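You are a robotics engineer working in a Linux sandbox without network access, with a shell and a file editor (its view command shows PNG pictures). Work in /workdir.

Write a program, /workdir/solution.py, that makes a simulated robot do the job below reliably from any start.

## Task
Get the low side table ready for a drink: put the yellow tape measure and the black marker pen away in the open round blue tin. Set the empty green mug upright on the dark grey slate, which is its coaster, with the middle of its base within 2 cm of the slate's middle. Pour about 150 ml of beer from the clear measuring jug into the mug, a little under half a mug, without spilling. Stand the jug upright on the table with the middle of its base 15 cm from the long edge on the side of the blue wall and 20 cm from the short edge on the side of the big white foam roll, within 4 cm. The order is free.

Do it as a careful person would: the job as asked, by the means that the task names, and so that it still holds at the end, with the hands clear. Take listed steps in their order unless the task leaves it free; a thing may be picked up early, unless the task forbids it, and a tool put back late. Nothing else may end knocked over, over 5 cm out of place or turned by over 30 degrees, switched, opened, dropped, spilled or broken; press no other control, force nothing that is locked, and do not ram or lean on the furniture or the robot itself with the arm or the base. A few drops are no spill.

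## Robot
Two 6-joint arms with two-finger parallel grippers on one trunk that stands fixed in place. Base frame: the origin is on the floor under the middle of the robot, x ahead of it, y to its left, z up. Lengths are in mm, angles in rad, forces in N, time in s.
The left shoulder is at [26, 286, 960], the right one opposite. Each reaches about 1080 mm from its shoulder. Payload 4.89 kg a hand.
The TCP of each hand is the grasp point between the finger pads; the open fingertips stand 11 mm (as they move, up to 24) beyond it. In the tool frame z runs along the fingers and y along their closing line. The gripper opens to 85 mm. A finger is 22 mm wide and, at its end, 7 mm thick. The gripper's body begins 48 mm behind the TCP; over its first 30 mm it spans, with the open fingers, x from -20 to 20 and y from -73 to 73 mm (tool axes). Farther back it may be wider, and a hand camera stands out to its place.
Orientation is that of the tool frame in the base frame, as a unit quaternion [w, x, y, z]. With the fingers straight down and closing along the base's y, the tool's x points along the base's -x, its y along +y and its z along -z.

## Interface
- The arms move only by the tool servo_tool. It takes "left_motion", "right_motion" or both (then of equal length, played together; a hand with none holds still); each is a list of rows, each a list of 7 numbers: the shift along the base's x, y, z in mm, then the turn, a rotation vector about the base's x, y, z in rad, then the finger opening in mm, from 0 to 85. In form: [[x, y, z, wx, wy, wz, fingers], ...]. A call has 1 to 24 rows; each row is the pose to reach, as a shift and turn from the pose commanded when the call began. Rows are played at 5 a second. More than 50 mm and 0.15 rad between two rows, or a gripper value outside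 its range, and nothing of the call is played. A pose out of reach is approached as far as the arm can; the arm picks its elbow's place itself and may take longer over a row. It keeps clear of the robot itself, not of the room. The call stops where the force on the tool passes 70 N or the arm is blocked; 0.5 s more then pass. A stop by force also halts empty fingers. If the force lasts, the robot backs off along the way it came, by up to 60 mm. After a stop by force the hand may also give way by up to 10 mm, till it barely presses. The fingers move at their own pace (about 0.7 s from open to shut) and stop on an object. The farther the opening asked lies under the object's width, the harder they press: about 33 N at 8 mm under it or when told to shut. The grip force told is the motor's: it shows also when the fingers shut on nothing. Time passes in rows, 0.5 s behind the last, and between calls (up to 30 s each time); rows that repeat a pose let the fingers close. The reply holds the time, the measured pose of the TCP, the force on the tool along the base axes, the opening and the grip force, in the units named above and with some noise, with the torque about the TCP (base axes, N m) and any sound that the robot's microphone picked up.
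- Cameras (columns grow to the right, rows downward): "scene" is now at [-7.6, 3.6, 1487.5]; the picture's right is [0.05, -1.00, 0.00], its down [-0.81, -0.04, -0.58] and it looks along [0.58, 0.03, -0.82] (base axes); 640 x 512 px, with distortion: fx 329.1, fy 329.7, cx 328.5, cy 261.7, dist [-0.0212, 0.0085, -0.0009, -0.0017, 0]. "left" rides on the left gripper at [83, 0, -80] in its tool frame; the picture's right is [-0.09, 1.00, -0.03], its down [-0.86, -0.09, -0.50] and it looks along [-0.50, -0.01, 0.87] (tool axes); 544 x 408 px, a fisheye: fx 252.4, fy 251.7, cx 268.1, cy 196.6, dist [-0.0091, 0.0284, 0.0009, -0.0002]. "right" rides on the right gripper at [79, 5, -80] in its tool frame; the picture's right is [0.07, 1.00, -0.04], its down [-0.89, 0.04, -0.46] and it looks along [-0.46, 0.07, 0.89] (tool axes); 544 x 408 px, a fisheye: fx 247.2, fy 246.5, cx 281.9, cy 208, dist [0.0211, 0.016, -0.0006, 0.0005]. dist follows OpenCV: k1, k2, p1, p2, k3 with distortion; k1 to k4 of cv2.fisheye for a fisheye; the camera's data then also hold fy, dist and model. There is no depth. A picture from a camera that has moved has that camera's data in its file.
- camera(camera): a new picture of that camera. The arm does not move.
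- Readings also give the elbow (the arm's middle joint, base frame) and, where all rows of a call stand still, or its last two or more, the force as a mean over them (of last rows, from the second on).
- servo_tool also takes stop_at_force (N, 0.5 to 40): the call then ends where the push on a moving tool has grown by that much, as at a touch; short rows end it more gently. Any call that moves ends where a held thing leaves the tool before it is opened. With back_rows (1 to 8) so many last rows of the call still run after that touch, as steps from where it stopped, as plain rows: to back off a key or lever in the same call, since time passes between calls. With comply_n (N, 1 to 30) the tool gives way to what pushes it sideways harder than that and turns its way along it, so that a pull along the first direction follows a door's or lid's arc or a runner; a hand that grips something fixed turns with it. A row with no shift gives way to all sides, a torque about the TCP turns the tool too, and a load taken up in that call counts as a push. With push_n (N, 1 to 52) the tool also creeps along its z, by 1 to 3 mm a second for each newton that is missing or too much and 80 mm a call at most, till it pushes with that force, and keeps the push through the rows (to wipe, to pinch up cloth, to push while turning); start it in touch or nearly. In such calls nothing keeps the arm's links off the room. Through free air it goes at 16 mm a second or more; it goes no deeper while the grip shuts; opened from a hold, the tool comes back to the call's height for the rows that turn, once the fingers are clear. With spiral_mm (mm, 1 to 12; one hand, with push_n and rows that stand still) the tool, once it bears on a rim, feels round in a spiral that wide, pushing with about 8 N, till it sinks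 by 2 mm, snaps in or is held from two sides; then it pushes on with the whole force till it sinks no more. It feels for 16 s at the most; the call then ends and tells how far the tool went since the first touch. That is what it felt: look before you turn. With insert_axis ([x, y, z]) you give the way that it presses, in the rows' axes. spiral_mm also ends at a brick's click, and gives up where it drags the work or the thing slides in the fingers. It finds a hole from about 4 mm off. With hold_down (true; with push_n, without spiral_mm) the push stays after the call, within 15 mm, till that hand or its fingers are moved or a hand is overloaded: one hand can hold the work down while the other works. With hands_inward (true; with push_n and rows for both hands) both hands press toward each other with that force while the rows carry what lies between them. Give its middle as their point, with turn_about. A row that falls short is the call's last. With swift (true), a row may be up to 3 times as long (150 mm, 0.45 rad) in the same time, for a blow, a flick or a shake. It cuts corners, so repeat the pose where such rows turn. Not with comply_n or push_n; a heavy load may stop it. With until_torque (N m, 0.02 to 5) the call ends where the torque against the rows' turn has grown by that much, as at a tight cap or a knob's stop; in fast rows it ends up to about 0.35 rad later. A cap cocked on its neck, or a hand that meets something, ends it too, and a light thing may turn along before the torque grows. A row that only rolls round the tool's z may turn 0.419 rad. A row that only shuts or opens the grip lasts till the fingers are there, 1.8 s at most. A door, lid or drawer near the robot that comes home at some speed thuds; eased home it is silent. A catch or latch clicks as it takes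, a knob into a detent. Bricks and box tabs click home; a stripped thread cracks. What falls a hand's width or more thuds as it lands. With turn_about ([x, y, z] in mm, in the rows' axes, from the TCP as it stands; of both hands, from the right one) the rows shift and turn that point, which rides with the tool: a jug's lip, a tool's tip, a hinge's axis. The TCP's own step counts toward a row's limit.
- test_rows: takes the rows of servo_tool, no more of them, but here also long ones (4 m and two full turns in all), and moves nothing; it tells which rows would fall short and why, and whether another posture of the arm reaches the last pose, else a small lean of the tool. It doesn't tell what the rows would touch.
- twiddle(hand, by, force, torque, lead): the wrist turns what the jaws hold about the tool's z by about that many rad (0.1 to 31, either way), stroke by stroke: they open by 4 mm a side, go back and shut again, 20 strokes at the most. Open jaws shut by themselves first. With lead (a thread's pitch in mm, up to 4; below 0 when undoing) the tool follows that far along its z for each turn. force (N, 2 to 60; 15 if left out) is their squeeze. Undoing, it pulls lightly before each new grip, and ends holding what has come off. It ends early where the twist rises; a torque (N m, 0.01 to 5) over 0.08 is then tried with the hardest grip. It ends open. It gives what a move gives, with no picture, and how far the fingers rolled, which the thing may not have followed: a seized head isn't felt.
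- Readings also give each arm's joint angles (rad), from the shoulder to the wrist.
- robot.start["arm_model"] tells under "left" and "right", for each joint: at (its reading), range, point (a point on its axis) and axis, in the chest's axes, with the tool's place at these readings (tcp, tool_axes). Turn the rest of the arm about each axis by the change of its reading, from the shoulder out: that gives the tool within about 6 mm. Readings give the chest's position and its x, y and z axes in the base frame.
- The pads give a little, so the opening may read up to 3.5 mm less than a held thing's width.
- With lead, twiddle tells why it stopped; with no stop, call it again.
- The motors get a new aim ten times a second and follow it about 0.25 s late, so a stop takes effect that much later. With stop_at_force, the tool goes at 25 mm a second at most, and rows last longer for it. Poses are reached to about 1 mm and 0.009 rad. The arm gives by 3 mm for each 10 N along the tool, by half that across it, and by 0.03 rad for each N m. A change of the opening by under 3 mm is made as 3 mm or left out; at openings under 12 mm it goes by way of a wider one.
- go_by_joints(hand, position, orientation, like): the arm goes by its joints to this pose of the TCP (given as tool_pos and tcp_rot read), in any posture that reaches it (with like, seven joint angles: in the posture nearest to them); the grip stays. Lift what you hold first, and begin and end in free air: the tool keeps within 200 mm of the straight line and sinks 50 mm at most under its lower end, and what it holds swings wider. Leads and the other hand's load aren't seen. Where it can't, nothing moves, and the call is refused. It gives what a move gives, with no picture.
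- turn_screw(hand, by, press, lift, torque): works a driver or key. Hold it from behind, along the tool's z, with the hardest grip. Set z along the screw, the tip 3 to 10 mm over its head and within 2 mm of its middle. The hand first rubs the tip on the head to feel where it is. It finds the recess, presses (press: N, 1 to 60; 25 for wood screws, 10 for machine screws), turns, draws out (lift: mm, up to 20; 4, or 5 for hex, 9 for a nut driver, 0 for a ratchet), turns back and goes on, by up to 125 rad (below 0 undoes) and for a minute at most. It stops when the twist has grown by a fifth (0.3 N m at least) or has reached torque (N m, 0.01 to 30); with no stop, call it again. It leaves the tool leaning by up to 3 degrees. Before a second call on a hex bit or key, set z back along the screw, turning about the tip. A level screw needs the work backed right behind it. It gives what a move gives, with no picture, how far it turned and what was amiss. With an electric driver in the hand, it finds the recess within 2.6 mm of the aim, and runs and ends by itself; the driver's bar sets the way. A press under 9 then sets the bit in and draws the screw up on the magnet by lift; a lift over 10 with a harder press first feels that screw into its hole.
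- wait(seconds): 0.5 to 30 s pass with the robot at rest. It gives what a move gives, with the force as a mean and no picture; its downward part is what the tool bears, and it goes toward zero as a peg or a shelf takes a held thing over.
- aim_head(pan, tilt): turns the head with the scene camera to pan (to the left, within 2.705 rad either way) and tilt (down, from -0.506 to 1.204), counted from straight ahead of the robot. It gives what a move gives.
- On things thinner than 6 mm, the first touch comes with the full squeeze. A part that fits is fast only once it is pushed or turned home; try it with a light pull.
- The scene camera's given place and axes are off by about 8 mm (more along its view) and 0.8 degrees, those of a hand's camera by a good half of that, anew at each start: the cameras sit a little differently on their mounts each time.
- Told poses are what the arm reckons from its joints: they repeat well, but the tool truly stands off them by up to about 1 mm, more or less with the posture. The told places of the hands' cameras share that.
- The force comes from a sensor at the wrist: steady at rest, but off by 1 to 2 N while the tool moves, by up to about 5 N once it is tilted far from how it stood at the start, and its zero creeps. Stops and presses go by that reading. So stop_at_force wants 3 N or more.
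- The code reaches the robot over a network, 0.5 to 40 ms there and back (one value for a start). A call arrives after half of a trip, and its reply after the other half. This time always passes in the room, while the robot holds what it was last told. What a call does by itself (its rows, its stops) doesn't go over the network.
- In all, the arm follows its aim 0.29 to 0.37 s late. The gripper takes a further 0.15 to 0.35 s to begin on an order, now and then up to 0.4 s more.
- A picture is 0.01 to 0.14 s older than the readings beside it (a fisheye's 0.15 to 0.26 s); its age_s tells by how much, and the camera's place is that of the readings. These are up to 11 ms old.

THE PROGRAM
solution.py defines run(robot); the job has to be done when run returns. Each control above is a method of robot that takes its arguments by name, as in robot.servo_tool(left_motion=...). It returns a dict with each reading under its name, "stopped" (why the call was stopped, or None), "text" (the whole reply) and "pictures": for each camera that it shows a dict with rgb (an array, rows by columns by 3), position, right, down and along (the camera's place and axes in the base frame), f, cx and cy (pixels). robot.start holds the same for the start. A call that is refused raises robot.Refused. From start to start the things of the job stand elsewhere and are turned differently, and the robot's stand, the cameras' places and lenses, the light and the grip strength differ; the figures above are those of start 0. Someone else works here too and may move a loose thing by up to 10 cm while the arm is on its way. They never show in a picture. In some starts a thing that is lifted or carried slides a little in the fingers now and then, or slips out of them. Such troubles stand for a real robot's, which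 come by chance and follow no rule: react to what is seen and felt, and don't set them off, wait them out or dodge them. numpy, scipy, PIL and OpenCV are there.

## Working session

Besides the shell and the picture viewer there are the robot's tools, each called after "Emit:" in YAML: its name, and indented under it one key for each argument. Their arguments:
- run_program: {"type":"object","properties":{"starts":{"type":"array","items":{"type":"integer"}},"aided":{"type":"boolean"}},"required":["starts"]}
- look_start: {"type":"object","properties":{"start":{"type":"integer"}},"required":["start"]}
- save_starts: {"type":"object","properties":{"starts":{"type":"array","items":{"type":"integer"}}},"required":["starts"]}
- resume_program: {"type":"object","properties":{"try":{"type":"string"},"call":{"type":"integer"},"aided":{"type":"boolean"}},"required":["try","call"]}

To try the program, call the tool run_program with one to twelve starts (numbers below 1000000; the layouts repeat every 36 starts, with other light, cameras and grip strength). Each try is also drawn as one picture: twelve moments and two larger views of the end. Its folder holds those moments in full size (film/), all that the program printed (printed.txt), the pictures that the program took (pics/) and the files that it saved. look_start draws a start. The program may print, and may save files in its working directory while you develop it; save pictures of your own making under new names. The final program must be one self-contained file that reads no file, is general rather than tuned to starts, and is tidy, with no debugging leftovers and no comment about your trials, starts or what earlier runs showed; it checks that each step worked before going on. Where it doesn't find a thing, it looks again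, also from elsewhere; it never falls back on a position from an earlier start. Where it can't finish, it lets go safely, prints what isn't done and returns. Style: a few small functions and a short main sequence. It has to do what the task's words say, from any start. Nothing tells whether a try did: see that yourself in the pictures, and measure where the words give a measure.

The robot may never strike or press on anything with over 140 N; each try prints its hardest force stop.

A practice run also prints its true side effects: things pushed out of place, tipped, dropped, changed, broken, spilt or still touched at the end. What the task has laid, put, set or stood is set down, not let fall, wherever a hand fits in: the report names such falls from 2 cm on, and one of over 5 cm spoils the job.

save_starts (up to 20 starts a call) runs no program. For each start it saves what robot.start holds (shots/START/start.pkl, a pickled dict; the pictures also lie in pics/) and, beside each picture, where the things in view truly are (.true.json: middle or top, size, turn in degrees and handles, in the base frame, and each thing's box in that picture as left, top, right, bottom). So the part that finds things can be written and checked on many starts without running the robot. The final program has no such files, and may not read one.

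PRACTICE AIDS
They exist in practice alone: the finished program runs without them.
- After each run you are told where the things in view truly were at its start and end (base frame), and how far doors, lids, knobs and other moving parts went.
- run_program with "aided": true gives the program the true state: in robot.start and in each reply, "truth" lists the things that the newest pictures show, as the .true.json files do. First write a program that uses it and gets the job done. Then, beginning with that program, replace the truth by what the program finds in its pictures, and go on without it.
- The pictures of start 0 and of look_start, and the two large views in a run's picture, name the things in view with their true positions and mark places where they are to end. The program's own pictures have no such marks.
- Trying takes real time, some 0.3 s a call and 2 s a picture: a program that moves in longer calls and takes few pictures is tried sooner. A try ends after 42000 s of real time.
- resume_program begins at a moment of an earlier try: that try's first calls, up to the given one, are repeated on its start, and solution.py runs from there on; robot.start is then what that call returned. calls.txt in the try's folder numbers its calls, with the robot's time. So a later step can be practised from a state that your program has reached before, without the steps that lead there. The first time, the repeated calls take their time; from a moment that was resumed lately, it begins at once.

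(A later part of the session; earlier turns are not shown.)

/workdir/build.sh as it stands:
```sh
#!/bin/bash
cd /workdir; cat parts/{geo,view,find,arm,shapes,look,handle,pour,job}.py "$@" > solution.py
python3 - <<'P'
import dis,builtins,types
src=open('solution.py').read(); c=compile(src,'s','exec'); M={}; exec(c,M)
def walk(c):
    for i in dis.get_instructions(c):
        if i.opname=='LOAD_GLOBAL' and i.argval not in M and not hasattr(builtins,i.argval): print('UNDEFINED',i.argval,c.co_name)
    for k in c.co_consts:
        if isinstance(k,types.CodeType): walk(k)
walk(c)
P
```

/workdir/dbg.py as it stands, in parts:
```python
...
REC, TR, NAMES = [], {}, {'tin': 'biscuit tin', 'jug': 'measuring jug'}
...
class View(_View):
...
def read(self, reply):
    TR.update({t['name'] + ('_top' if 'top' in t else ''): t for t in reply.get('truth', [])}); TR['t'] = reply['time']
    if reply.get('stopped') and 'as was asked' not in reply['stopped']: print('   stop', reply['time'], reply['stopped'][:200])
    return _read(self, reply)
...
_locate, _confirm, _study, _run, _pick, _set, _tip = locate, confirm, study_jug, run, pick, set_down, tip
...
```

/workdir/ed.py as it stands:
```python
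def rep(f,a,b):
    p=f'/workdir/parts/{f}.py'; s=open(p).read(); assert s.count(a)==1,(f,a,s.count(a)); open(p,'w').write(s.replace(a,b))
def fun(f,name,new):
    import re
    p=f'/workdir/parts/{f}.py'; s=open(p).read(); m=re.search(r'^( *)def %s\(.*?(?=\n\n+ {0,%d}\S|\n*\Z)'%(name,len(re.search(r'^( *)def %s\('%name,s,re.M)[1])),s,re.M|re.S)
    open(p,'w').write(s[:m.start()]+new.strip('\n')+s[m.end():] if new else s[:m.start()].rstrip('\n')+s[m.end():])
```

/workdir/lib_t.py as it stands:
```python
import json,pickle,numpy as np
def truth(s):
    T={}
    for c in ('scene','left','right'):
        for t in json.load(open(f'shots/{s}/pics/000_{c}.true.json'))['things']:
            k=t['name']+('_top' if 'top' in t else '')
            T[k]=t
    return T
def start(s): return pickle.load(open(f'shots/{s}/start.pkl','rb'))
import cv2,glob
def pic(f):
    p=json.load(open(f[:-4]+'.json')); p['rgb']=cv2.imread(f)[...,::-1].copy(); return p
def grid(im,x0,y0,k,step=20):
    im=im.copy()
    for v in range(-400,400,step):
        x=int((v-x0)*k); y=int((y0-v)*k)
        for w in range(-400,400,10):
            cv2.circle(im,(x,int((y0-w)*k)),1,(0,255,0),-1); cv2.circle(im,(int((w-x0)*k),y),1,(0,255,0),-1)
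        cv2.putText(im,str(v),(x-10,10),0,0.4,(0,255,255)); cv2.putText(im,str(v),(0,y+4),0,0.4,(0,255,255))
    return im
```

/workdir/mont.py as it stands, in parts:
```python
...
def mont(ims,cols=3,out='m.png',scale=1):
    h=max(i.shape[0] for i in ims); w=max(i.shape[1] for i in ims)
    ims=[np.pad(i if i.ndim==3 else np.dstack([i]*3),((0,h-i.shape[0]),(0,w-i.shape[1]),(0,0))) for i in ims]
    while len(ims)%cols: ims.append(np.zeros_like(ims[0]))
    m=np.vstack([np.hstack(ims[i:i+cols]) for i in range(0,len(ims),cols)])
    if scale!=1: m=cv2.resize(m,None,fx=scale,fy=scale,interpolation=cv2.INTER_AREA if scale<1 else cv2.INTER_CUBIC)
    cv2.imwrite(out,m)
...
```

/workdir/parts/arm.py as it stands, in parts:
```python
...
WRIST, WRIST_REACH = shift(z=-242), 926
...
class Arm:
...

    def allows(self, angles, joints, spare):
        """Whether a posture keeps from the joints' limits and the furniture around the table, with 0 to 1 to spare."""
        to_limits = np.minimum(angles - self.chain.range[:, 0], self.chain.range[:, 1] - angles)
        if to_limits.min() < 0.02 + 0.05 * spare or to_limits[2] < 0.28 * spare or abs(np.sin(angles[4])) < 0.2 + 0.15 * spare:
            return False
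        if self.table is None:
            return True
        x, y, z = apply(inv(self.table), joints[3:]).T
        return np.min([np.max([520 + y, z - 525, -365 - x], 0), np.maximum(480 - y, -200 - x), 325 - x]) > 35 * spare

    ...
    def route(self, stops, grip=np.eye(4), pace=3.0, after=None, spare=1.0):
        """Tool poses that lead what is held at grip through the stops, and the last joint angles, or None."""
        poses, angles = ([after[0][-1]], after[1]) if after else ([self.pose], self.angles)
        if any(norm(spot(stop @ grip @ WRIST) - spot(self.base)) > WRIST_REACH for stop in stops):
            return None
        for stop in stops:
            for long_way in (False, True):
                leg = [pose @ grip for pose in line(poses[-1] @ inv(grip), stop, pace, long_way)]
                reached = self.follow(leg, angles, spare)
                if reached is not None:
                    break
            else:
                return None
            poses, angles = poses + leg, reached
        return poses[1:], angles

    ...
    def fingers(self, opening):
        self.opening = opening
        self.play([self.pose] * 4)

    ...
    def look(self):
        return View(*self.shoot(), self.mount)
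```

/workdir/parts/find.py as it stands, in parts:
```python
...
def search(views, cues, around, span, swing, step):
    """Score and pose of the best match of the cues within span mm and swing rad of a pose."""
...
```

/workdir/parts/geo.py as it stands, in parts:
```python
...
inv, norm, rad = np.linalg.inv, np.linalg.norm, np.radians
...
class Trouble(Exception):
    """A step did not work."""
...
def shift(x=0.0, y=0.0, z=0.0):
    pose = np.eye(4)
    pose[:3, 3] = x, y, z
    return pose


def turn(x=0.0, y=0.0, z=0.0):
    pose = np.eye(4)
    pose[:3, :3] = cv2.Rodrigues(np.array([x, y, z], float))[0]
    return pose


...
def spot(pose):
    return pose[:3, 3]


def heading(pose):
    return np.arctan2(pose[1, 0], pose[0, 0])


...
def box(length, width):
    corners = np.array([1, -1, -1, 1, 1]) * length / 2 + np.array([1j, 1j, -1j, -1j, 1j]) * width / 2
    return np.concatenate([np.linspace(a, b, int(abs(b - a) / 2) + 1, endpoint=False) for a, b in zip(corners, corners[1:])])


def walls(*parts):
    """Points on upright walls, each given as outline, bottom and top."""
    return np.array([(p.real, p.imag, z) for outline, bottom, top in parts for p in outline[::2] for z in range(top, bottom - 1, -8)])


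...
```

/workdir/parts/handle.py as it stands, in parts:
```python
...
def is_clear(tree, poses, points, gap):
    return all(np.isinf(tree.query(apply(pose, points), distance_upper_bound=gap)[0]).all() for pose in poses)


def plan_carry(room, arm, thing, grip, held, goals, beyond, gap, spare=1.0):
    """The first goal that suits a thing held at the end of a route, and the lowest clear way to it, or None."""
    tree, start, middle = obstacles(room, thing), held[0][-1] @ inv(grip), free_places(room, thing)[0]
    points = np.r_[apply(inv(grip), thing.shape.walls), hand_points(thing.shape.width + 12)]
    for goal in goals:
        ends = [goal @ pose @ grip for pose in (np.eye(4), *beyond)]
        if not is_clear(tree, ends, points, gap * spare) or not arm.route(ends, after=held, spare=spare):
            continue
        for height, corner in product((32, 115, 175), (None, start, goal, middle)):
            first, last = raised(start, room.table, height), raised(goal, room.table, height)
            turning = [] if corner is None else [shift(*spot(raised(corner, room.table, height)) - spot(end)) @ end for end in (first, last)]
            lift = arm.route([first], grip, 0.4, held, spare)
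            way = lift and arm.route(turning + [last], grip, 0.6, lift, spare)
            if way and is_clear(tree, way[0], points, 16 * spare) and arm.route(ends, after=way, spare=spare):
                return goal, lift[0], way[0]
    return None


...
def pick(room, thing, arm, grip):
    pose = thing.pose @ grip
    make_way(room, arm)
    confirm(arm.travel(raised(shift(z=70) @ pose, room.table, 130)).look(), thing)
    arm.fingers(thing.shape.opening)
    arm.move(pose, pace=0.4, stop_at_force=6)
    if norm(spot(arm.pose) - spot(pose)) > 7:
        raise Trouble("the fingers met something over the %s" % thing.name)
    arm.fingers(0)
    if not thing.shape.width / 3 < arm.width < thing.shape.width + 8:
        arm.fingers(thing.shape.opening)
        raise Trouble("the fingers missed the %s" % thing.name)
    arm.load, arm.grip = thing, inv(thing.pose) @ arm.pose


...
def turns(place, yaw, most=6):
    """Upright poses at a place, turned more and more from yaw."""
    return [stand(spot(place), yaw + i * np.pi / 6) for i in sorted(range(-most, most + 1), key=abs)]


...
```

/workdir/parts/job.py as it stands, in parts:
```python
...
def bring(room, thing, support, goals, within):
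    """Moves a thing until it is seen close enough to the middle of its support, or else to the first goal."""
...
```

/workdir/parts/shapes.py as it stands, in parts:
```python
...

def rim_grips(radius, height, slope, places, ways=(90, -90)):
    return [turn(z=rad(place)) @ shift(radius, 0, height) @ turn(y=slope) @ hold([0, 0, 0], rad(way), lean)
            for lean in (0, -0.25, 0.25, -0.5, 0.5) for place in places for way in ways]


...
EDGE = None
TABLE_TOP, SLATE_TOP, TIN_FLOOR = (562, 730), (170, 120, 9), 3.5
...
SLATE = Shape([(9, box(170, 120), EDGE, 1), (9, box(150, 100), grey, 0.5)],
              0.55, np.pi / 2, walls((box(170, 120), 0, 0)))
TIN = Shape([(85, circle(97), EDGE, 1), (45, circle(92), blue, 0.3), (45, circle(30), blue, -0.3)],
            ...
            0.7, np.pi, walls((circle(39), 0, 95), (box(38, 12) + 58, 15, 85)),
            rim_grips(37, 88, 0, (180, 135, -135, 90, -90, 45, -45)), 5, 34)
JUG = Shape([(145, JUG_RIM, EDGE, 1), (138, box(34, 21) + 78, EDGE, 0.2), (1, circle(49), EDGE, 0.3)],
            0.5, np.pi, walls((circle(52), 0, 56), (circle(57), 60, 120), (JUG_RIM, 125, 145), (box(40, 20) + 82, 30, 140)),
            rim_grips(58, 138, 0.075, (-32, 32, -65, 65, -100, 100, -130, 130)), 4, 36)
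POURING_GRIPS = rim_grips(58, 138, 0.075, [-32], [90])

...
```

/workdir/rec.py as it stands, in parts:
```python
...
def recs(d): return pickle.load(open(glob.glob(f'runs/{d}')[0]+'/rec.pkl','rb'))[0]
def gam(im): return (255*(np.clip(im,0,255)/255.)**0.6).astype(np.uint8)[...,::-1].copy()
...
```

```bash
cd /workdir && cat parts/pour.py parts/job.py; cat dbg.py dry.py wet.py; cat mk.py mkall.sh rec.py
```

```text
# ---------------------------------------------------------------- pouring

def tipped(tilt):
    """The jug's pose at a tilt in degrees, seen from the mug's base with x toward the jug."""
    tilts = 0, 20, 35, 50, 60
    lip = np.interp(tilt, tilts, (70, 36, 18, 15, 15)), 0, 95 + np.interp(tilt, tilts, (74, 57, 38, 27, 24))
    return shift(*lip) @ turn(y=-rad(tilt)) @ inv(JUG_LIP)


def tilt_that_keeps(volume):
    """The tilt in degrees at which so many ml stay in the jug."""
    heights = np.arange(3.5, 145)
    radii = bore(heights)

    def kept(tilt):
        shore = np.clip(((145 - heights) * np.cos(rad(tilt)) + STREAM_DEPTH) / np.sin(rad(tilt)) - 71, -radii, radii) / radii
        return (radii ** 2 * (np.arccos(-shore) + shore * np.sqrt(1 - shore ** 2))).sum() / 1000

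    return brentq(lambda tilt: kept(tilt) - max(volume, 5), 1, 110)


def beer_in_jug(view, jug):
    """The ml in the upright jug, by the beer's edge on the far wall."""
    heights = np.arange(8, 120, 0.25)
    camera = spot(inv(jug) @ view.pose)
    wall = np.outer(bore(heights), -np.exp(1j * (np.arctan2(camera[1], camera[0]) + np.linspace(-1, 1, 60))))
    points = apply(jug, np.dstack([wall.real, wall.imag, heights[:, None] + 0 * wall.real]))
    points[..., 2] = spot(jug)[2] + heights[:, None]
    rgb, free = view.sample(points)
    rise = np.gradient(cv2.GaussianBlur(np.log(rgb[..., 2] + 4), (0, 0), 2), heights, axis=0)
    edge = (np.tanh(10 * rise) * free).mean(1)
    if edge.max() < 0.2:
        raise Trouble("the beer's level is not to be seen")
    level = heights[edge.argmax()]
    return np.pi * bore(level / 2) ** 2 * (level - 3) / 1000


def study_jug(arm):
    """Sees how the jug sits in the fingers; returns the picture and the ml in the jug."""
    arm.robot.wait(seconds=1)
    view, rim = arm.look(), shift(z=145)
    jug = arm.pose @ inv(arm.grip)
    for step in (2, 1):
        nudges = [shift(z=step), rim @ turn(x=0.01 * step) @ inv(rim), rim @ turn(y=0.01 * step) @ inv(rim)]
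        score, jug = refine([view], JUG.cues, jug, nudges, step, 0)
    if score < 0.3:
        raise Trouble("the jug has slid in the fingers")
    arm.grip = inv(jug) @ arm.pose
    return view, beer_in_jug(view, jug)


def pouring_places(room):
    """Poses of the upright jug beside the mug, its spout toward it."""
    return [stand(spot(room.mug.pose), heading(room.table) + rad(side)) @ tipped(0) for side in (-15, -30, 0, -45, -60, -75, -90, 15)]


def tip(arm, mug, first, last):
    """Tips the jug steadily from the first tilt to the last, and quickly back so that it does not dribble."""
    ease = (1 - np.cos(np.linspace(0, np.pi, 16)[1:])) / 2
    for tilts in (first * ease, np.linspace(first, last, int(np.clip((last - first) / 0.8, 2, 22))).tolist() + [last] * 2,
                  last * (1 - np.sin(np.linspace(0, np.pi / 2, int(last / 4.5) + 2)[1:]))):
        arm.play([mug @ tipped(tilt) @ arm.grip for tilt in tilts])


def fetch_jug(room, tipping):
    """Takes the jug in a grip fit for pouring, after moving it nearer if need be."""
    for retry in (False, True):
        if retry:
            move_nearer(room, room.jug)
        inspect(room, room.jug)
        plan = plan_grip(room, room.jug, pouring_places(room), [room.right], POURING_GRIPS, tipping)
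        if plan:
            return pick(room, room.jug, *plan)
    raise Trouble("the jug cannot be taken to the mug")


# ---------------------------------------------------------------- the job

def jug_places(room):
    place = room.table @ shift(TABLE_TOP[0] / 2 - JUG_PLACE[0], JUG_PLACE[1] - TABLE_TOP[1] / 2)
    return [pose for nearer in (0, -10) for pose in turns(place @ shift(nearer, nearer / 2), heading(room.jug.pose))]


def bring(room, thing, support, goals, within):
    """Moves a thing until it is seen close enough to the middle of its support, or else to the first goal."""
    for _ in range(3):
        inspect(room, *filter(None, (support, thing)))
        if apart(thing.pose, support.pose if support else goals()[0]) < within:
            return
        if not transfer(room, thing, goals(), support):
            move_nearer(room, thing)
    raise Trouble("the %s does not stay at its place" % thing.name)


def put_in_tin(room, thing, offset):
    """Lays a thing beside the tin's middle: flat if a hand reaches that far, else one end first."""
    end = thing.shape.walls[:, 0].max()
    ways = [shift(x, 0, end * abs(slant)) @ turn(y=slant) for slant in (0, 0.28, -0.28) for x in (0, 22, -22)]

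    def goals():
        return [pose @ shift(0, y, TIN_FLOOR) @ way for way in ways
                for pose in turns(room.tin.pose, heading(thing.pose)) for y in (offset, -offset)]

    bring(room, thing, room.tin, goals, 80)


def put_pen_away(room):
    put_in_tin(room, room.pen, 16)


def put_tape_away(room):
    put_in_tin(room, room.tape, 30)


def set_mug_on_slate(room):
    bring(room, room.mug, room.slate, lambda: turns(room.slate.pose @ shift(z=SLATE_TOP[2]), heading(room.table) + np.pi, 3), 11)


def pour_beer(room):
    arm, tipping = room.right, [inv(tipped(0)) @ tipped(tilt) for tilt in (20, 35, 50, 65, 85)]
    set_mug_on_slate(room)
    fetch_jug(room, tipping)
    mug = carry(room, arm, pouring_places(room), tipping) @ inv(tipped(0))
    tilt = None
    for _ in range(6):
        view, beer = study_jug(arm)
        if room.beer_to_keep is None:
            room.beer_to_keep = beer - SERVING
        if beer < room.beer_to_keep + 15:
            return set_down(room, arm, carry(room, arm, jug_places(room) + free_places(room, room.jug)))
        confirm(view, room.mug)
        level = tilt_that_keeps(beer)
        begin = level if tilt is None else tilt
        tilt = begin + tilt_that_keeps(room.beer_to_keep) - level
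        tip(arm, mug, begin - 6, tilt)
    raise Trouble("too little beer has come out")


def stand_jug_aside(room):
    bring(room, room.jug, None, lambda: jug_places(room), 22)


def attempt(room, step):
    """Tries a step a few times, letting go safely after each mishap; returns whether it is done."""
    for _ in range(4):
        try:
            let_go(room)
            step(room)
            return True
        except (Trouble, room.left.robot.Refused) as trouble:
            print("%s: %s" % (step.__name__, trouble))
    return False


def run(robot):
    room = Room(robot)
    steps = [set_mug_on_slate, put_pen_away, put_tape_away, pour_beer, stand_jug_aside]
    rechecks = [put_pen_away, put_tape_away, set_mug_on_slate, make_way]
    done = {step.__name__: attempt(room, step) for step in steps + rechecks}
    for name in done:
        print("done:" if done[name] else "NOT DONE:", name.replace("_", " "))


import pickle, time
np.set_printoptions(precision=1, suppress=True)
REC, TR, NAMES = [], {}, {'tin': 'biscuit tin', 'jug': 'measuring jug'}
_View = View
class View(_View):
    def __init__(self, picture, tool, width, mount=np.eye(4)):
        _View.__init__(self, picture, tool, width, mount); self.args = picture, tool, width, mount
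_read = Arm.read
def read(self, reply):
    TR.update({t['name'] + ('_top' if 'top' in t else ''): t for t in reply.get('truth', [])}); TR['t'] = reply['time']
    if reply.get('stopped') and 'as was asked' not in reply['stopped']: print('   stop', reply['time'], reply['stopped'][:200])
    return _read(self, reply)
Arm.read = read
def tpose(name):
    t = TR.get(NAMES.get(name, name))
    return t and stand([*t['centre'][:2], t['foot_top_z'][0]], rad(t['yaw'] + 90 * (name == 'marker pen'))) @ shift({'mug': -19, 'jug': -14.5, 'marker pen': -3}.get(name, 0))
def terr(name, pose):
    T = tpose(name)
    return '' if T is None or pose is None else np.r_[spot(inv(T) @ pose), np.degrees(heading(inv(T) @ pose))]
_locate, _confirm, _study, _run, _pick, _set, _tip = locate, confirm, study_jug, run, pick, set_down, tip
def locate(views, room, thing, around, span):
    s = _locate(views, room, thing, around, span)
    REC.append(('locate', thing.name, [v.args for v in views], around, span, tpose(thing.name), thing.pose, room.table))
    if thing.pose is None or tpose(thing.name) is None or norm(terr(thing.name, thing.pose)[:2]) > 7: print(TR['t'], 'locate', span, thing.name, '%.2f' % s, None if thing.pose is None else spot(thing.pose), terr(thing.name, thing.pose))
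def confirm(view, thing):
    REC.append(('confirm', thing.name, [view.args], thing.pose, 120, tpose(thing.name), None, None)); return _confirm(view, thing)
def study_jug(arm):
    g = arm.grip; look = arm.look
    def rec():
        v = look(); REC.append(('study', 'jug', [v.args], arm.pose @ inv(g), 0, tpose('jug'), None, None)); return v
    arm.look = rec
    try: r = _study(arm)
    finally: del arm.look
    d = g @ inv(arm.grip); print(TR['t'], 'study ml %.0f' % r[1], 'lip', spot(inv(JUG_LIP) @ d @ JUG_LIP), np.degrees(rotvec(d)), TR.get('measuring jug', {}).get('tilt'))
    return r[0], r[1] - FAKE[0]
def pick(room, thing, arm, grip):
    _pick(room, thing, arm, grip); print(TR['t'], 'PICK', thing.name, arm.hand, 'lean %.0f' % np.degrees(np.arccos(-grip[2, 2])), 'w', arm.width)
def set_down(room, arm, goal):
    f = arm.fingers
    def rec(o): print(TR['t'], 'SET', spot(arm.pose @ inv(arm.grip)) - spot(goal), 'w', arm.width); f(o)
    arm.fingers = rec
    try: _set(room, arm, goal)
    finally: del arm.fingers
FAKE = [0]
def tip(arm, mug, first, last):
    print(TR['t'], 'TIP %.1f %.1f side %.0f' % (first, last, np.degrees(heading(inv(arm.table) @ mug))))
    if DRY: FAKE[0] += 150
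    _tip(arm, mug, *((15, 18) if DRY else (first, last)))
def run(robot):
    try: _run(robot)
    finally: pickle.dump((REC, TR), open('rec.pkl', 'wb'))
DRY = True
DRY = False
# planner test: truth instead of pictures
import sys,time,numpy as np
from mock import Mock
from lib_t import *
M={}; exec(''.join(open(f'parts/{f}.py').read() for f in 'geo view find arm shapes look handle pour job'.split()),M); globals().update({k:v for k,v in M.items() if k[0]!='_'})
def tp(T,n,z):
    t=T.get(n) or T[n+'_top']; return stand([*t.get('centre',t.get('top'))[:2],z],rad(t['yaw']+90*(n=='marker pen')))@shift(x={'mug':-19,'measuring jug':-16.5}.get(n,0))
def where():
    import traceback; e=sys.exc_info()[2]
    return ' @'+'>'.join('%s:%d'%(f.name,f.lineno) for f in traceback.extract_tb(e)[-3:-1])+str(last) if e else ''
last=''
for n in map(int,sys.argv[1:]):
    T=truth(n); z=T['low side table_top']['top'][2]; log=[]
    def survey(room):
        for a in room.arms: a.move(a.rest)
        room.table=room.left.table=room.right.table=tp(T,'low side table_top',z)@shift(-2,5)
        for t,k in zip(room.things,('slate','biscuit tin','mug','measuring jug','marker pen','tape measure')): t.pose=tp(T,k,z)
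        room.clutter=apply(tp(T,'plastic strip coil',z),walls((circle(58),0,84)))
    def inspect(room,*things):
        if room.table is None: survey(room)
        for t in things: M['close_views'](room,t)
    beer=[380]
    def tip_(arm,mug,a,b): beer[0]-=150; log.append('h%d'%round(np.degrees(heading(inv(arm.table)@mug)))); tip(arm,mug,a,b)
    def pick_(room,t,arm,g): log.append('%s:%s%d'%(t.name[:3],arm.hand[0],round(np.degrees(np.arccos(-g[2,2]))))); pick(room,t,arm,g)
    M.update(inspect=inspect,confirm=lambda *a:0,study_jug=lambda a:(0,beer[0]),tip=tip_,pick=pick_,print=lambda *a: a[0]=='done:' or log.append('\n   '+' '.join(a)+where()))
    M['Arm'].look=lambda s:0
    class Mk(Mock):
        def servo_tool(s,**k):
            r=Mock.servo_tool(s,**k); w={'mug':5,'jug':4,'mar':15,'tap':38}[([l for l in log if l[3:4]==':']or['mug'])[-1][:3]]
            r['left_gripper_width']=r['right_gripper_width']=w; s.rows+=len([v for kk,v in k.items() if 'motion' in kk][0]); r['stopped']='touch' if k.get('stop_at_force')==4 else None; return r
    m=Mk(n,M); m.rows=0; t=time.time(); M['run'](m); print(n,'%.0fs cpu, sim %.0fs'%(time.time()-t,m.rows/5+m.calls/2),*log,flush=True)
(python3 mk.py $(seq 0 17) > a.txt 2>&1 & python3 mk.py $(seq 18 35) > b.txt 2>&1; wait); cat a.txt b.txt | cut -c1-220 | awk '/^[0-9]/{n=0} n++<2'
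from lib_t import *; from mont import mont
import time,sys
exec(''.join(open(f'parts/{f}.py').read() for f in 'geo view find arm shapes look handle pour job'.split()))
np.set_printoptions(precision=1,suppress=True)
def recs(d): return pickle.load(open(glob.glob(f'runs/{d}')[0]+'/rec.pkl','rb'))[0]
def gam(im): return (255*(np.clip(im,0,255)/255.)**0.6).astype(np.uint8)[...,::-1].copy()
def rect(v,F,c=125,step=1):
    y,x=(np.indices((2*c+1,)*2)-c)*step; rgb,fr=v.sample(apply(F,np.dstack([x,y,0*x]))); return gam(rgb*(.3+.7*fr[...,None]))
def mag(f): return np.uint8(np.clip(np.hypot(f[...,0],f[...,1])*300,0,255))
SH={'slate':SLATE,'tin':TIN,'mug':MUG,'jug':JUG,'marker pen':PEN,'tape measure':TAPE}
def draw(v,cues,P,im=None,col=(0,255,0),k=1):
    if im is None: im=cv2.resize(gam(v.rgb),None,fx=k,fy=k,interpolation=cv2.INTER_CUBIC)
    for z,o,c,w in cues:
        if c is None:
            for p in v.pixels(apply(P,np.c_[o.real,o.imag,z+0*o.real]))[::2]: cv2.circle(im,tuple(np.int32((p+.5)*k).tolist()),1,col,-1)
    return im
```

```bash
cd /workdir && python3 - <<'P'
from ed import *
fun('look','confirm','''
def confirm(view, thing):
    """Makes sure that a thing's outline is still where it was found."""
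    outline = [(height, points, EDGE, 1) for height, points, colour, _ in thing.shape.cues if colour is EDGE][:1]
    here, _ = search([view], outline, thing.pose, 4, min(thing.shape.swing, 0.1), 2)
    anywhere, _ = search([view], outline, thing.pose, 120, thing.shape.swing, 2)
    if here < max(0.85 * anywhere, 0.22):
        raise Trouble("the %s has been moved" % thing.name)
''')
rep('shapes','POURING_GRIPS = rim_grips(58, 138, 0.075, [-32], [90])','POURING_GRIPS = rim_grips(57.5, 131, 0.075, [-32], [90], (0, -0.25, -0.5))')
rep('shapes','rim_grips(58, 138, 0.075, (-32','rim_grips(57.5, 131, 0.075, (-32')
rep('shapes','rim_grips(37, 88, 0,','rim_grips(37, 84, 0,')
rep('shapes','ways=(90, -90)):','ways=(90, -90), leans=(0, -0.25, 0.25, -0.5, 0.5)):')
rep('shapes','for lean in (0, -0.25, 0.25, -0.5, 0.5) for place','for lean in leans for place')
rep('shapes','0.55, np.pi / 2, walls((box(170','0.7, np.pi / 2, walls((box(170')
rep('handle','if not is_clear(tree, ends, points, gap * spare) or not arm.route(ends, after=held, spare=spare):','if not (arm.spans(ends) and is_clear(tree, ends, points, gap * spare) and arm.route(ends, after=held, spare=spare)):')
rep('arm','''        if any(norm(spot(stop @ grip @ WRIST) - spot(self.base)) > WRIST_REACH for stop in stops):
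''','''        if not self.spans(stop @ grip for stop in stops):
''')
rep('arm','''    def allows(''','''    def spans(self, poses):
        return all(norm(spot(pose @ WRIST) - spot(self.base)) < WRIST_REACH for pose in poses)

    def allows(''')
fun('job','put_in_tin','''
def put_in_tin(room, thing, offsets):
    """Lays a thing beside the tin's middle: flat if a hand reaches that far, else one end first."""
    end = thing.shape.walls[:, 0].max()
    ways = [shift(x, 0, end * abs(slant)) @ turn(y=slant) for slant in (0, 0.28, -0.28) for x in (0, 22, -22)]

    def goals():
        return [pose @ shift(0, y, TIN_FLOOR) @ way for way in ways
                for pose in turns(room.tin.pose, heading(thing.pose)) for y in offsets]

    bring(room, thing, room.tin, goals, 80)
''')
rep('job','room.pen, 16)','room.pen, (16, -16))')
rep('job','room.tape, 30)','room.tape, (30, -30, 22, -22))')
P
./build.sh dbg.py dry.py; time bash mkall.sh
```

```text
0 4s cpu, sim 336s mug:r0 mar:l0 tap:l17 jug:r4 h-60
1 8s cpu, sim 317s mug:r0 mar:l17 tap:l0 jug:r4 h-60
2 9s cpu, sim 314s mug:r0 mar:l0 tap:r29 jug:r4 h-30
3 6s cpu, sim 329s mug:r0 mar:l0 tap:l0 jug:r4 h-15
4 7s cpu, sim 322s mug:r0 mar:l0 tap:l0 jug:r4 h-60
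5 7s cpu, sim 321s mug:r0 mar:l0 tap:l0 jug:r4 h-30
6 7s cpu, sim 332s mug:r0 mar:l0 tap:l0 jug:r4 h-15
7 8s cpu, sim 332s mug:r0 mar:l0 tap:l0 jug:r4 h-15
8 6s cpu, sim 346s mug:r0 mar:l0 tap:l0 jug:r15 jug:r4 h-15
9 8s cpu, sim 316s mug:r0 mar:l0 tap:l0 jug:r4 h-60
10 8s cpu, sim 349s mug:r0 mar:l0 tap:l0 jug:r4 jug:r4 h-15
11 8s cpu, sim 326s mug:r0 mar:l0 tap:l0 jug:r4 h-15
12 5s cpu, sim 343s mug:r0 mar:l0 tap:l0 jug:r4 h-60
13 6s cpu, sim 355s mug:r0 mar:l0 tap:l0 jug:r4 h-30
14 7s cpu, sim 351s mug:r0 mar:l0 tap:l0 jug:r4 h-30
15 7s cpu, sim 331s mug:r0 mar:l0 tap:l0 jug:r4 h-15
16 7s cpu, sim 315s mug:r0 mar:l0 tap:l0 jug:r4 h-15
17 7s cpu, sim 317s mug:r0 mar:l0 tap:l29 jug:r4 h-30
18 4s cpu, sim 363s mug:r0 mar:l0 tap:l17 jug:r4 jug:r4 h-15
19 8s cpu, sim 314s mug:r0 mar:l0 tap:l0 jug:r4 h-15
20 7s cpu, sim 326s mug:r0 mar:l0 tap:l0 jug:r4 h-15
21 8s cpu, sim 309s mug:r0 mar:l0 tap:l0 jug:r4 h-30
22 9s cpu, sim 329s mug:r0 mar:l0 tap:l40 jug:r4 h-75
23 5s cpu, sim 330s mug:r0 mar:l0 tap:l0 jug:r4 h-15
24 7s cpu, sim 342s mug:r0 mar:l0 tap:l0 jug:r4 h-30
25 7s cpu, sim 328s mug:r0 mar:l0 tap:l0 jug:r4 h-15
26 5s cpu, sim 328s mug:r0 mar:l0 tap:l0 jug:r4 h-75
27 8s cpu, sim 325s mug:r0 mar:l0 tap:l0 jug:r4 h-75
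28 7s cpu, sim 315s mug:r0 mar:l0 tap:l0 jug:r4 h-15
29 8s cpu, sim 354s mug:r0 mar:l0 tap:l0 jug:r4 h-15
30 8s cpu, sim 358s mug:r0 mar:l0 tap:l0 jug:r4 h-15
31 8s cpu, sim 342s mug:r0 mar:l0 tap:l0 jug:r4 h-60
32 6s cpu, sim 326s mug:r0 mar:l0 tap:l0 jug:r4 h-60
33 6s cpu, sim 314s mug:r0 mar:r17 tap:l17 jug:r4 h-15
34 7s cpu, sim 354s mug:l0 mar:l0 tap:l0 jug:r4 jug:r15 h-45
35 9s cpu, sim 334s mug:r0 mar:l0 tap:l0 jug:r4 h-15
real	2m6.755s
user	3m59.198s
sys	0m0.253s
```

```bash
cd /workdir && python3 - <<'P'
from ed import *
rep('handle','''    arm.fingers(0)
''','''    confirm(arm.look(), thing)
    arm.fingers(0)
''')
rep('pour','''    if score < 0.3:
        raise Trouble("the jug has slid in the fingers")
    arm.grip = inv(jug) @ arm.pose
''','''    if score < 0.3:
        raise Trouble("the jug is not to be seen in the fingers")
    arm.grip = inv(jug) @ arm.pose
    if spot(arm.grip)[2] > 146 or jug[2, 2] < np.cos(0.14):
        raise Trouble("the jug has slid in the fingers")
''')
s=open('dbg.py').read()
s=s.replace('''None, None)); return _confirm(view, thing)''','''None, None))
    import sys
    f = sys._getframe(1)
    if f.f_code.co_name == 'pick' and f.f_locals['arm'].opening < 85:
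        try: _confirm(view, thing)
        except Trouble as t: print(TR['t'], 'close confirm:', t)
    else: _confirm(view, thing)''')
open('dbg.py','w').write(s)
P
./build.sh dbg.py wet.py
```

```text
(no output)
```

Emit:
run_program:
  starts: [3,4,8,33]
  aided: true

```text
start 3: the program ran to its end; ended at 670 s after 391 calls; force stops 0; side effects: none; picture: runs/015_start3/film.png
truly, at the start (base frame, mm): tape measure middle [574.0, 185.0, 485.0], turned -21.0 degrees; biscuit tin middle [821.0, 177.0, 490.0], turned 2.0 degrees; marker pen middle [593.0, -107.0, 456.0], turned 2.0 degrees; mug middle [611.0, -235.0, 495.0], turned 2.0 degrees; slate top [563.0, 62.0, 457.0], turned -20.0 degrees; measuring jug middle [801.0, -141.0, 520.0], turned -87.0 degrees; low side table top [754.0, 105.0, 448.0], turned 2.0 degrees; tape measure lock middle [533.0, 201.0, 488.0], slid to 0.1 (shut 0.0, open 8.0); slate middle [563.0, 62.0, 452.0], turned -20.0 degrees; plastic strip coil middle [647.0, 370.0, 485.0], turned 17.0 degrees; torch button middle [498.0, 367.0, 485.0], slid to -0.0 (shut 0.0, open 2.0); marker cap middle [597.0, -155.0, 457.0], turned 2.0 degrees; orange torch middle [498.0, 360.0, 468.0], turned 91.0 degrees
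truly, at the end (base frame, mm): tape measure middle [794.0, 169.0, 489.0], turned -83.0 degrees; biscuit tin middle [821.0, 177.0, 490.0], turned 2.0 degrees; mug middle [546.0, 61.0, 504.0], turned -177.0 degrees; slate top [563.0, 62.0, 457.0], turned -20.0 degrees; measuring jug middle [889.0, -64.0, 520.0], turned -86.0 degrees; low side table top [754.0, 105.0, 448.0], turned 2.0 degrees
truly, parts that move: tape measure lock slides from 0 (shut) to 8 (open) mm: 0.1 at the start, 0.1 to 0.1 on the way, 0.1 at the end; torch button slides from 0 (shut) to 2 (open) mm: -0 at the start, -0 to -0 on the way, -0 at the end; tool case lid turns from 0 (shut) to 105 (open) degrees: -0 at the start, -0 to -0 on the way, -0 at the end; dark cabinet left door turns from 0 (shut) to 100 (open) degrees: 0 at the start, 0 to 0 on the way, 0 at the end; dark cabinet right door turns from 0 (shut) to 100 (open) degrees: 0 at the start, 0 to 0 on the way, 0 at the end; measuring tape slides from 0 (shut) to 204 (open) mm: -0 at the start, -0 to -0 on the way, -0 at the end; kitchen spray trigger turns from 0 (shut) to 19 (open) degrees: -0 at the start, -0 to -0 on the way, -0 at the end
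46.8 locate 370 tape measure 1.25 [567.6 188.9 446. ] [-7.3  1.4 -2.  -2.1]
128.8 PICK mug right lean 0 w 6.4
147.2 SET [0.  0.3 0.8] w 6.4
242.2 PICK marker pen left lean 0 w 14.8
256.8 SET [ 0.5 -0.   0.3] w 14.8
320.6 close confirm: the tape measure has been moved
322.7 PICK tape measure left lean 0 w 38.0
336.8 SET [ 0.2 -0.8  5.7] w 38.0
423.3 PICK jug right lean 4 w 3.5
433.5 study ml 351 lip [1.  0.  2.4] [-1.1  1.1 -0. ] 0
433.5 TIP 52.2 65.3 side -15
448.3 study ml 247 lip [1. 0. 1.] [-1.1  0.  -0. ] 1
448.3 TIP 59.3 67.7 side -15
pour_beer: the jug is not to be seen in the fingers
473.0 SET [0.5 0.8 2. ] w 3.5
542.8 PICK jug right lean 4 w 3.5
553.0 study ml 207 lip [1. 1. 1.] [-1.1 -0.   0. ] 1
562.6 SET [0.5 0.5 8.5] w 2.9
done: set mug on slate
done: put pen away
done: put tape away
done: pour beer
done: stand jug aside
done: make way

start 4: the program ran to its end; ended at 564 s after 332 calls; force stops 0; side effects: none; picture: runs/015_start4/film.png
truly, at the start (base frame, mm): tape measure middle [494.0, 125.0, 484.0], turned 13.0 degrees; biscuit tin middle [810.0, 78.0, 490.0], turned -6.0 degrees; marker pen middle [547.0, -174.0, 455.0], turned -5.0 degrees; mug middle [608.0, -306.0, 495.0], turned -6.0 degrees; slate top [552.0, 14.0, 456.0], turned -159.0 degrees; measuring jug middle [791.0, -272.0, 520.0], turned -93.0 degrees; low side table top [733.0, 15.0, 447.0], turned -6.0 degrees; plastic strip coil middle [706.0, 271.0, 489.0], turned -18.0 degrees; packing foam roll middle [492.0, -627.0, 462.0], turned -6.0 degrees; marker cap middle [545.0, -223.0, 456.0], turned -5.0 degrees; slate middle [552.0, 14.0, 452.0], turned -159.0 degrees; tape measure lock middle [450.0, 115.0, 487.0], slid to 0.1 (shut 0.0, open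 8.0); torch button middle [597.0, 324.0, 485.0], slid to -0.0 (shut 0.0, open 2.0); orange torch middle [597.0, 317.0, 467.0], turned 93.0 degrees; lid middle [909.0, 269.0, 464.0], turned -6.0 degrees
truly, at the end (base frame, mm): tape measure middle [784.0, 84.0, 488.0], turned -106.0 degrees; biscuit tin middle [810.0, 78.0, 490.0], turned -6.0 degrees; mug middle [534.0, 15.0, 504.0], turned 178.0 degrees; measuring jug middle [847.0, -170.0, 520.0], turned -93.0 degrees; low side table top [733.0, 15.0, 447.0], turned -6.0 degrees
truly, parts that move: tape measure lock slides from 0 (shut) to 8 (open) mm: 0.1 at the start, 0.1 to 0.1 on the way, 0.1 at the end; torch button slides from 0 (shut) to 2 (open) mm: -0 at the start, -0 to -0 on the way, -0 at the end; dark cabinet left door turns from 0 (shut) to 100 (open) degrees: 0 at the start, 0 to 0 on the way, 0 at the end; tool case lid turns from 0 (shut) to 105 (open) degrees: -0 at the start, -0 to -0 on the way, -0 at the end; dark cabinet right door turns from 0 (shut) to 100 (open) degrees: 0 at the start, 0 to 0 on the way, 0 at the end; measuring tape slides from 0 (shut) to 204 (open) mm: -0 at the start, -0 to -0 on the way, -0 at the end; kitchen spray trigger turns from 0 (shut) to 19 (open) degrees: -0 at the start, -0 to -0 on the way, -0 at the end
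115.8 PICK mug right lean 0 w 6.5
134.1 SET [0.1 0.7 2.2] w 6.5
227.4 PICK marker pen left lean 0 w 14.8
241.8 SET [ 0.4 -0.1  0.4] w 14.8
306.0 close confirm: the tape measure has been moved
308.1 PICK tape measure left lean 0 w 38.4
327.2 SET [ 0.4 -0.   0.7] w 38.4
414.5 PICK jug right lean 4 w 3.1
421.6 study ml 353 lip [1.  0.  0.3] [-1.1 -0.6  0. ] 1
421.6 TIP 52.1 65.2 side -60
436.4 study ml 283 lip [-1.  1. -4.] [-0.6 -0.   0. ] 1
436.4 TIP 59.2 69.1 side -60
450.5 study ml 214 lip [ 1.  -1.   1.7] [ 0.   0.6 -0. ] 2
457.6 SET [ 0.3 -0.   2.6] w 3.1
done: set mug on slate
done: put pen away
done: put tape away
done: pour beer
done: stand jug aside
done: make way

start 8: the program ran to its end; ended at 736 s after 431 calls; force stops 0; side effects: none; picture: runs/015_start8/film.png
truly, at the start (base frame, mm): tape measure middle [574.0, 227.0, 471.0], turned 67.0 degrees; biscuit tin middle [872.0, 109.0, 476.0], turned -3.0 degrees; marker pen middle [619.0, -153.0, 442.0], turned -3.0 degrees; mug middle [856.0, -129.0, 481.0], turned -3.0 degrees; slate top [596.0, 39.0, 443.0], turned 31.0 degrees; measuring jug middle [998.0, -158.0, 506.0], turned -98.0 degrees; low side table top [798.0, 43.0, 434.0], turned -3.0 degrees; plastic strip coil middle [710.0, 251.0, 476.0], turned -25.0 degrees; marker cap middle [619.0, -201.0, 443.0], turned -3.0 degrees; tape measure lock middle [557.0, 186.0, 474.0], slid to 0.1 (shut 0.0, open 8.0); torch button middle [617.0, 359.0, 471.0], slid to -0.0 (shut 0.0, open 2.0); measuring tape middle [569.0, 215.0, 440.0], slid to -0.0 (shut 0.0, open 204.0); packing foam roll middle [580.0, -607.0, 445.0], turned -3.0 degrees; orange torch middle [617.0, 353.0, 454.0], turned 87.0 degrees; slate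 middle [596.0, 39.0, 438.0], turned 31.0 degrees; dark cabinet left door middle [858.0, 581.0, 821.0], turned to 0.0 degrees (shut 0.0, open 100.0)
truly, at the end (base frame, mm): tape measure middle [902.0, 125.0, 475.0], turned 97.0 degrees; biscuit tin middle [873.0, 109.0, 476.0], turned -3.0 degrees; marker pen middle [857.0, 114.0, 446.0], turned -3.0 degrees; mug middle [578.0, 39.0, 490.0], turned 179.0 degrees; slate top [596.0, 39.0, 443.0], turned 31.0 degrees; measuring jug middle [918.0, -137.0, 506.0], turned -96.0 degrees; low side table top [798.0, 43.0, 434.0], turned -3.0 degrees
truly, parts that move: tape measure lock slides from 0 (shut) to 8 (open) mm: 0.1 at the start, 0.1 to 0.2 on the way, 0.2 at the end; torch button slides from 0 (shut) to 2 (open) mm: -0 at the start, -0 to -0 on the way, -0 at the end; measuring tape slides from 0 (shut) to 204 (open) mm: -0 at the start, -0 to -0 on the way, -0 at the end; dark cabinet left door turns from 0 (shut) to 100 (open) degrees: 0 at the start, 0 to 0 on the way, 0 at the end; tool case lid turns from 0 (shut) to 105 (open) degrees: -0 at the start, -0 to -0 on the way, -0 at the end; receiver carton flap turns from 0 (shut) to 150 (open) degrees: 15.9 at the start, 15.9 to 15.9 on the way, 15.9 at the end; dark cabinet right door turns from 0 (shut) to 100 (open) degrees: 0 at the start, 0 to 0 on the way, 0 at the end
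set_mug_on_slate: the fingers met something over the mug
156.3 PICK mug right lean 0 w 6.5
174.6 SET [0.2 0.4 1. ] w 6.5
255.8 PICK marker pen left lean 0 w 15.0
269.9 SET [0.3 0.5 0.3] w 15.0
340.3 PICK tape measure left lean 0 w 38.1
354.3 SET [ 0.2 -0.3 -1.5] w 38.1
450.5 PICK jug right lean 15 w 4.4
458.1 SET [0.7 0.2 0.2] w 4.4
494.9 PICK jug right lean 4 w 3.1
505.8 study ml 327 lip [-2.   1.   1.8] [-0.   2.3  0. ] 0
505.8 TIP 53.3 66.6 side -15
pour_beer: the beer's level is not to be seen
532.1 SET [1.5 1.7 0.1] w 3.1
590.9 PICK jug right lean 4 w 3.1
601.4 study ml 203 lip [-0. -3. -0.] [ 0.  0. -0.] 0
601.4 TIP 59.2 66.6 side -15
614.9 study ml 172 lip [3. 1. 1.] [ 0.  0. -0.] 0
625.2 SET [-0.2 -0.6  1.3] w 3.1
done: set mug on slate
done: put pen away
done: put tape away
done: pour beer
done: stand jug aside
done: make way

start 33: the program ran to its end; ended at 596 s after 349 calls; force stops 0; side effects: none; picture: runs/015_start33/film.png
truly, at the start (base frame, mm): tape measure middle [601.0, 70.0, 485.0], turned -50.0 degrees; biscuit tin middle [949.0, -32.0, 490.0], turned 171.0 degrees; marker pen middle [573.0, -253.0, 456.0], turned -6.0 degrees; mug middle [627.0, -380.0, 495.0], turned -6.0 degrees; slate top [608.0, -122.0, 457.0], turned -1.0 degrees; measuring jug middle [784.0, -270.0, 520.0], turned -6.0 degrees; low side table top [761.0, -66.0, 448.0], turned -6.0 degrees; tape measure lock middle [573.0, 104.0, 488.0], slid to 0.1 (shut 0.0, open 8.0); torch button middle [571.0, 222.0, 485.0], slid to -0.0 (shut 0.0, open 2.0); plastic strip coil middle [699.0, 153.0, 484.0], turned -29.0 degrees; orange torch middle [567.0, 216.0, 467.0], turned 61.0 degrees; marker cap middle [570.0, -301.0, 456.0], turned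 -6.0 degrees; slate middle [608.0, -122.0, 452.0], turned -1.0 degrees; packing foam roll middle [512.0, -705.0, 439.0], turned -6.0 degrees
truly, at the end (base frame, mm): tape measure middle [955.0, -65.0, 489.0], turned -142.0 degrees; biscuit tin middle [949.0, -32.0, 490.0], turned 172.0 degrees; marker pen middle [933.0, -21.0, 460.0], turned -36.0 degrees; mug middle [591.0, -121.0, 504.0], turned 177.0 degrees; slate top [608.0, -122.0, 457.0], turned -1.0 degrees; measuring jug middle [884.0, -262.0, 520.0], turned -3.0 degrees; low side table top [761.0, -66.0, 448.0], turned -6.0 degrees
truly, parts that move: tape measure lock slides from 0 (shut) to 8 (open) mm: 0.1 at the start, 0.1 to 0.3 on the way, 0.3 at the end; torch button slides from 0 (shut) to 2 (open) mm: -0 at the start, -0 to -0 on the way, -0 at the end; dark cabinet left door turns from 0 (shut) to 100 (open) degrees: 0 at the start, 0 to 0 on the way, 0 at the end; tool case lid turns from 0 (shut) to 105 (open) degrees: -0 at the start, -0 to -0 on the way, -0 at the end; receiver carton flap turns from 0 (shut) to 150 (open) degrees: 15.9 at the start, 15.9 to 15.9 on the way, 15.9 at the end
set_mug_on_slate: the mug has been moved
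156.8 PICK mug right lean 0 w 6.4
175.3 SET [-0.2 -0.4  1.5] w 6.4
252.7 PICK marker pen right lean 17 w 14.8
270.8 SET [ 0.6  0.  -2.7] w 14.8
360.2 PICK tape measure right lean 17 w 38.0
378.1 SET [ 0.1 -0.3 -1.6] w 38.0
467.9 PICK jug right lean 4 w 3.6
474.0 study ml 343 lip [-1.  1. -1.] [-0.6  0.   0. ] 0
474.0 TIP 52.6 65.7 side -15
489.0 study ml 133 lip [-5.   8.1 -1.4] [ 3.4 -1.1 -0. ] 3
495.1 SET [-0.3  0.3  2.9] w 3.6
done: set mug on slate
done: put pen away
done: put tape away
done: pour beer
done: stand jug aside
done: make way
```

```bash
cd /workdir && cat > t.py <<'P'
from rec import *
ims=[]
for s in (3,4,8,33):
    for r in recs(f'015_start{s}'):
        if r[0]=='study':
            v=View(*r[2][0]); im=gam(np.asarray(r[2][0][0]['rgb'],float)); cv2.putText(im,str(s),(10,30),0,1,(0,255,255),2); ims.append(im)
print(len(ims))
import inspect as I; print(I.getsource(mont))
mont(ims[:12])
P
python3 t.py
```

```text
13
def mont(ims,cols=3,out='m.png',scale=1):
    h=max(i.shape[0] for i in ims); w=max(i.shape[1] for i in ims)
    ims=[np.pad(i if i.ndim==3 else np.dstack([i]*3),((0,h-i.shape[0]),(0,w-i.shape[1]),(0,0))) for i in ims]
    while len(ims)%cols: ims.append(np.zeros_like(ims[0]))
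    m=np.vstack([np.hstack(ims[i:i+cols]) for i in range(0,len(ims),cols)])
    if scale!=1: m=cv2.resize(m,None,fx=scale,fy=scale,interpolation=cv2.INTER_AREA if scale<1 else cv2.INTER_CUBIC)
    cv2.imwrite(out,m)
```

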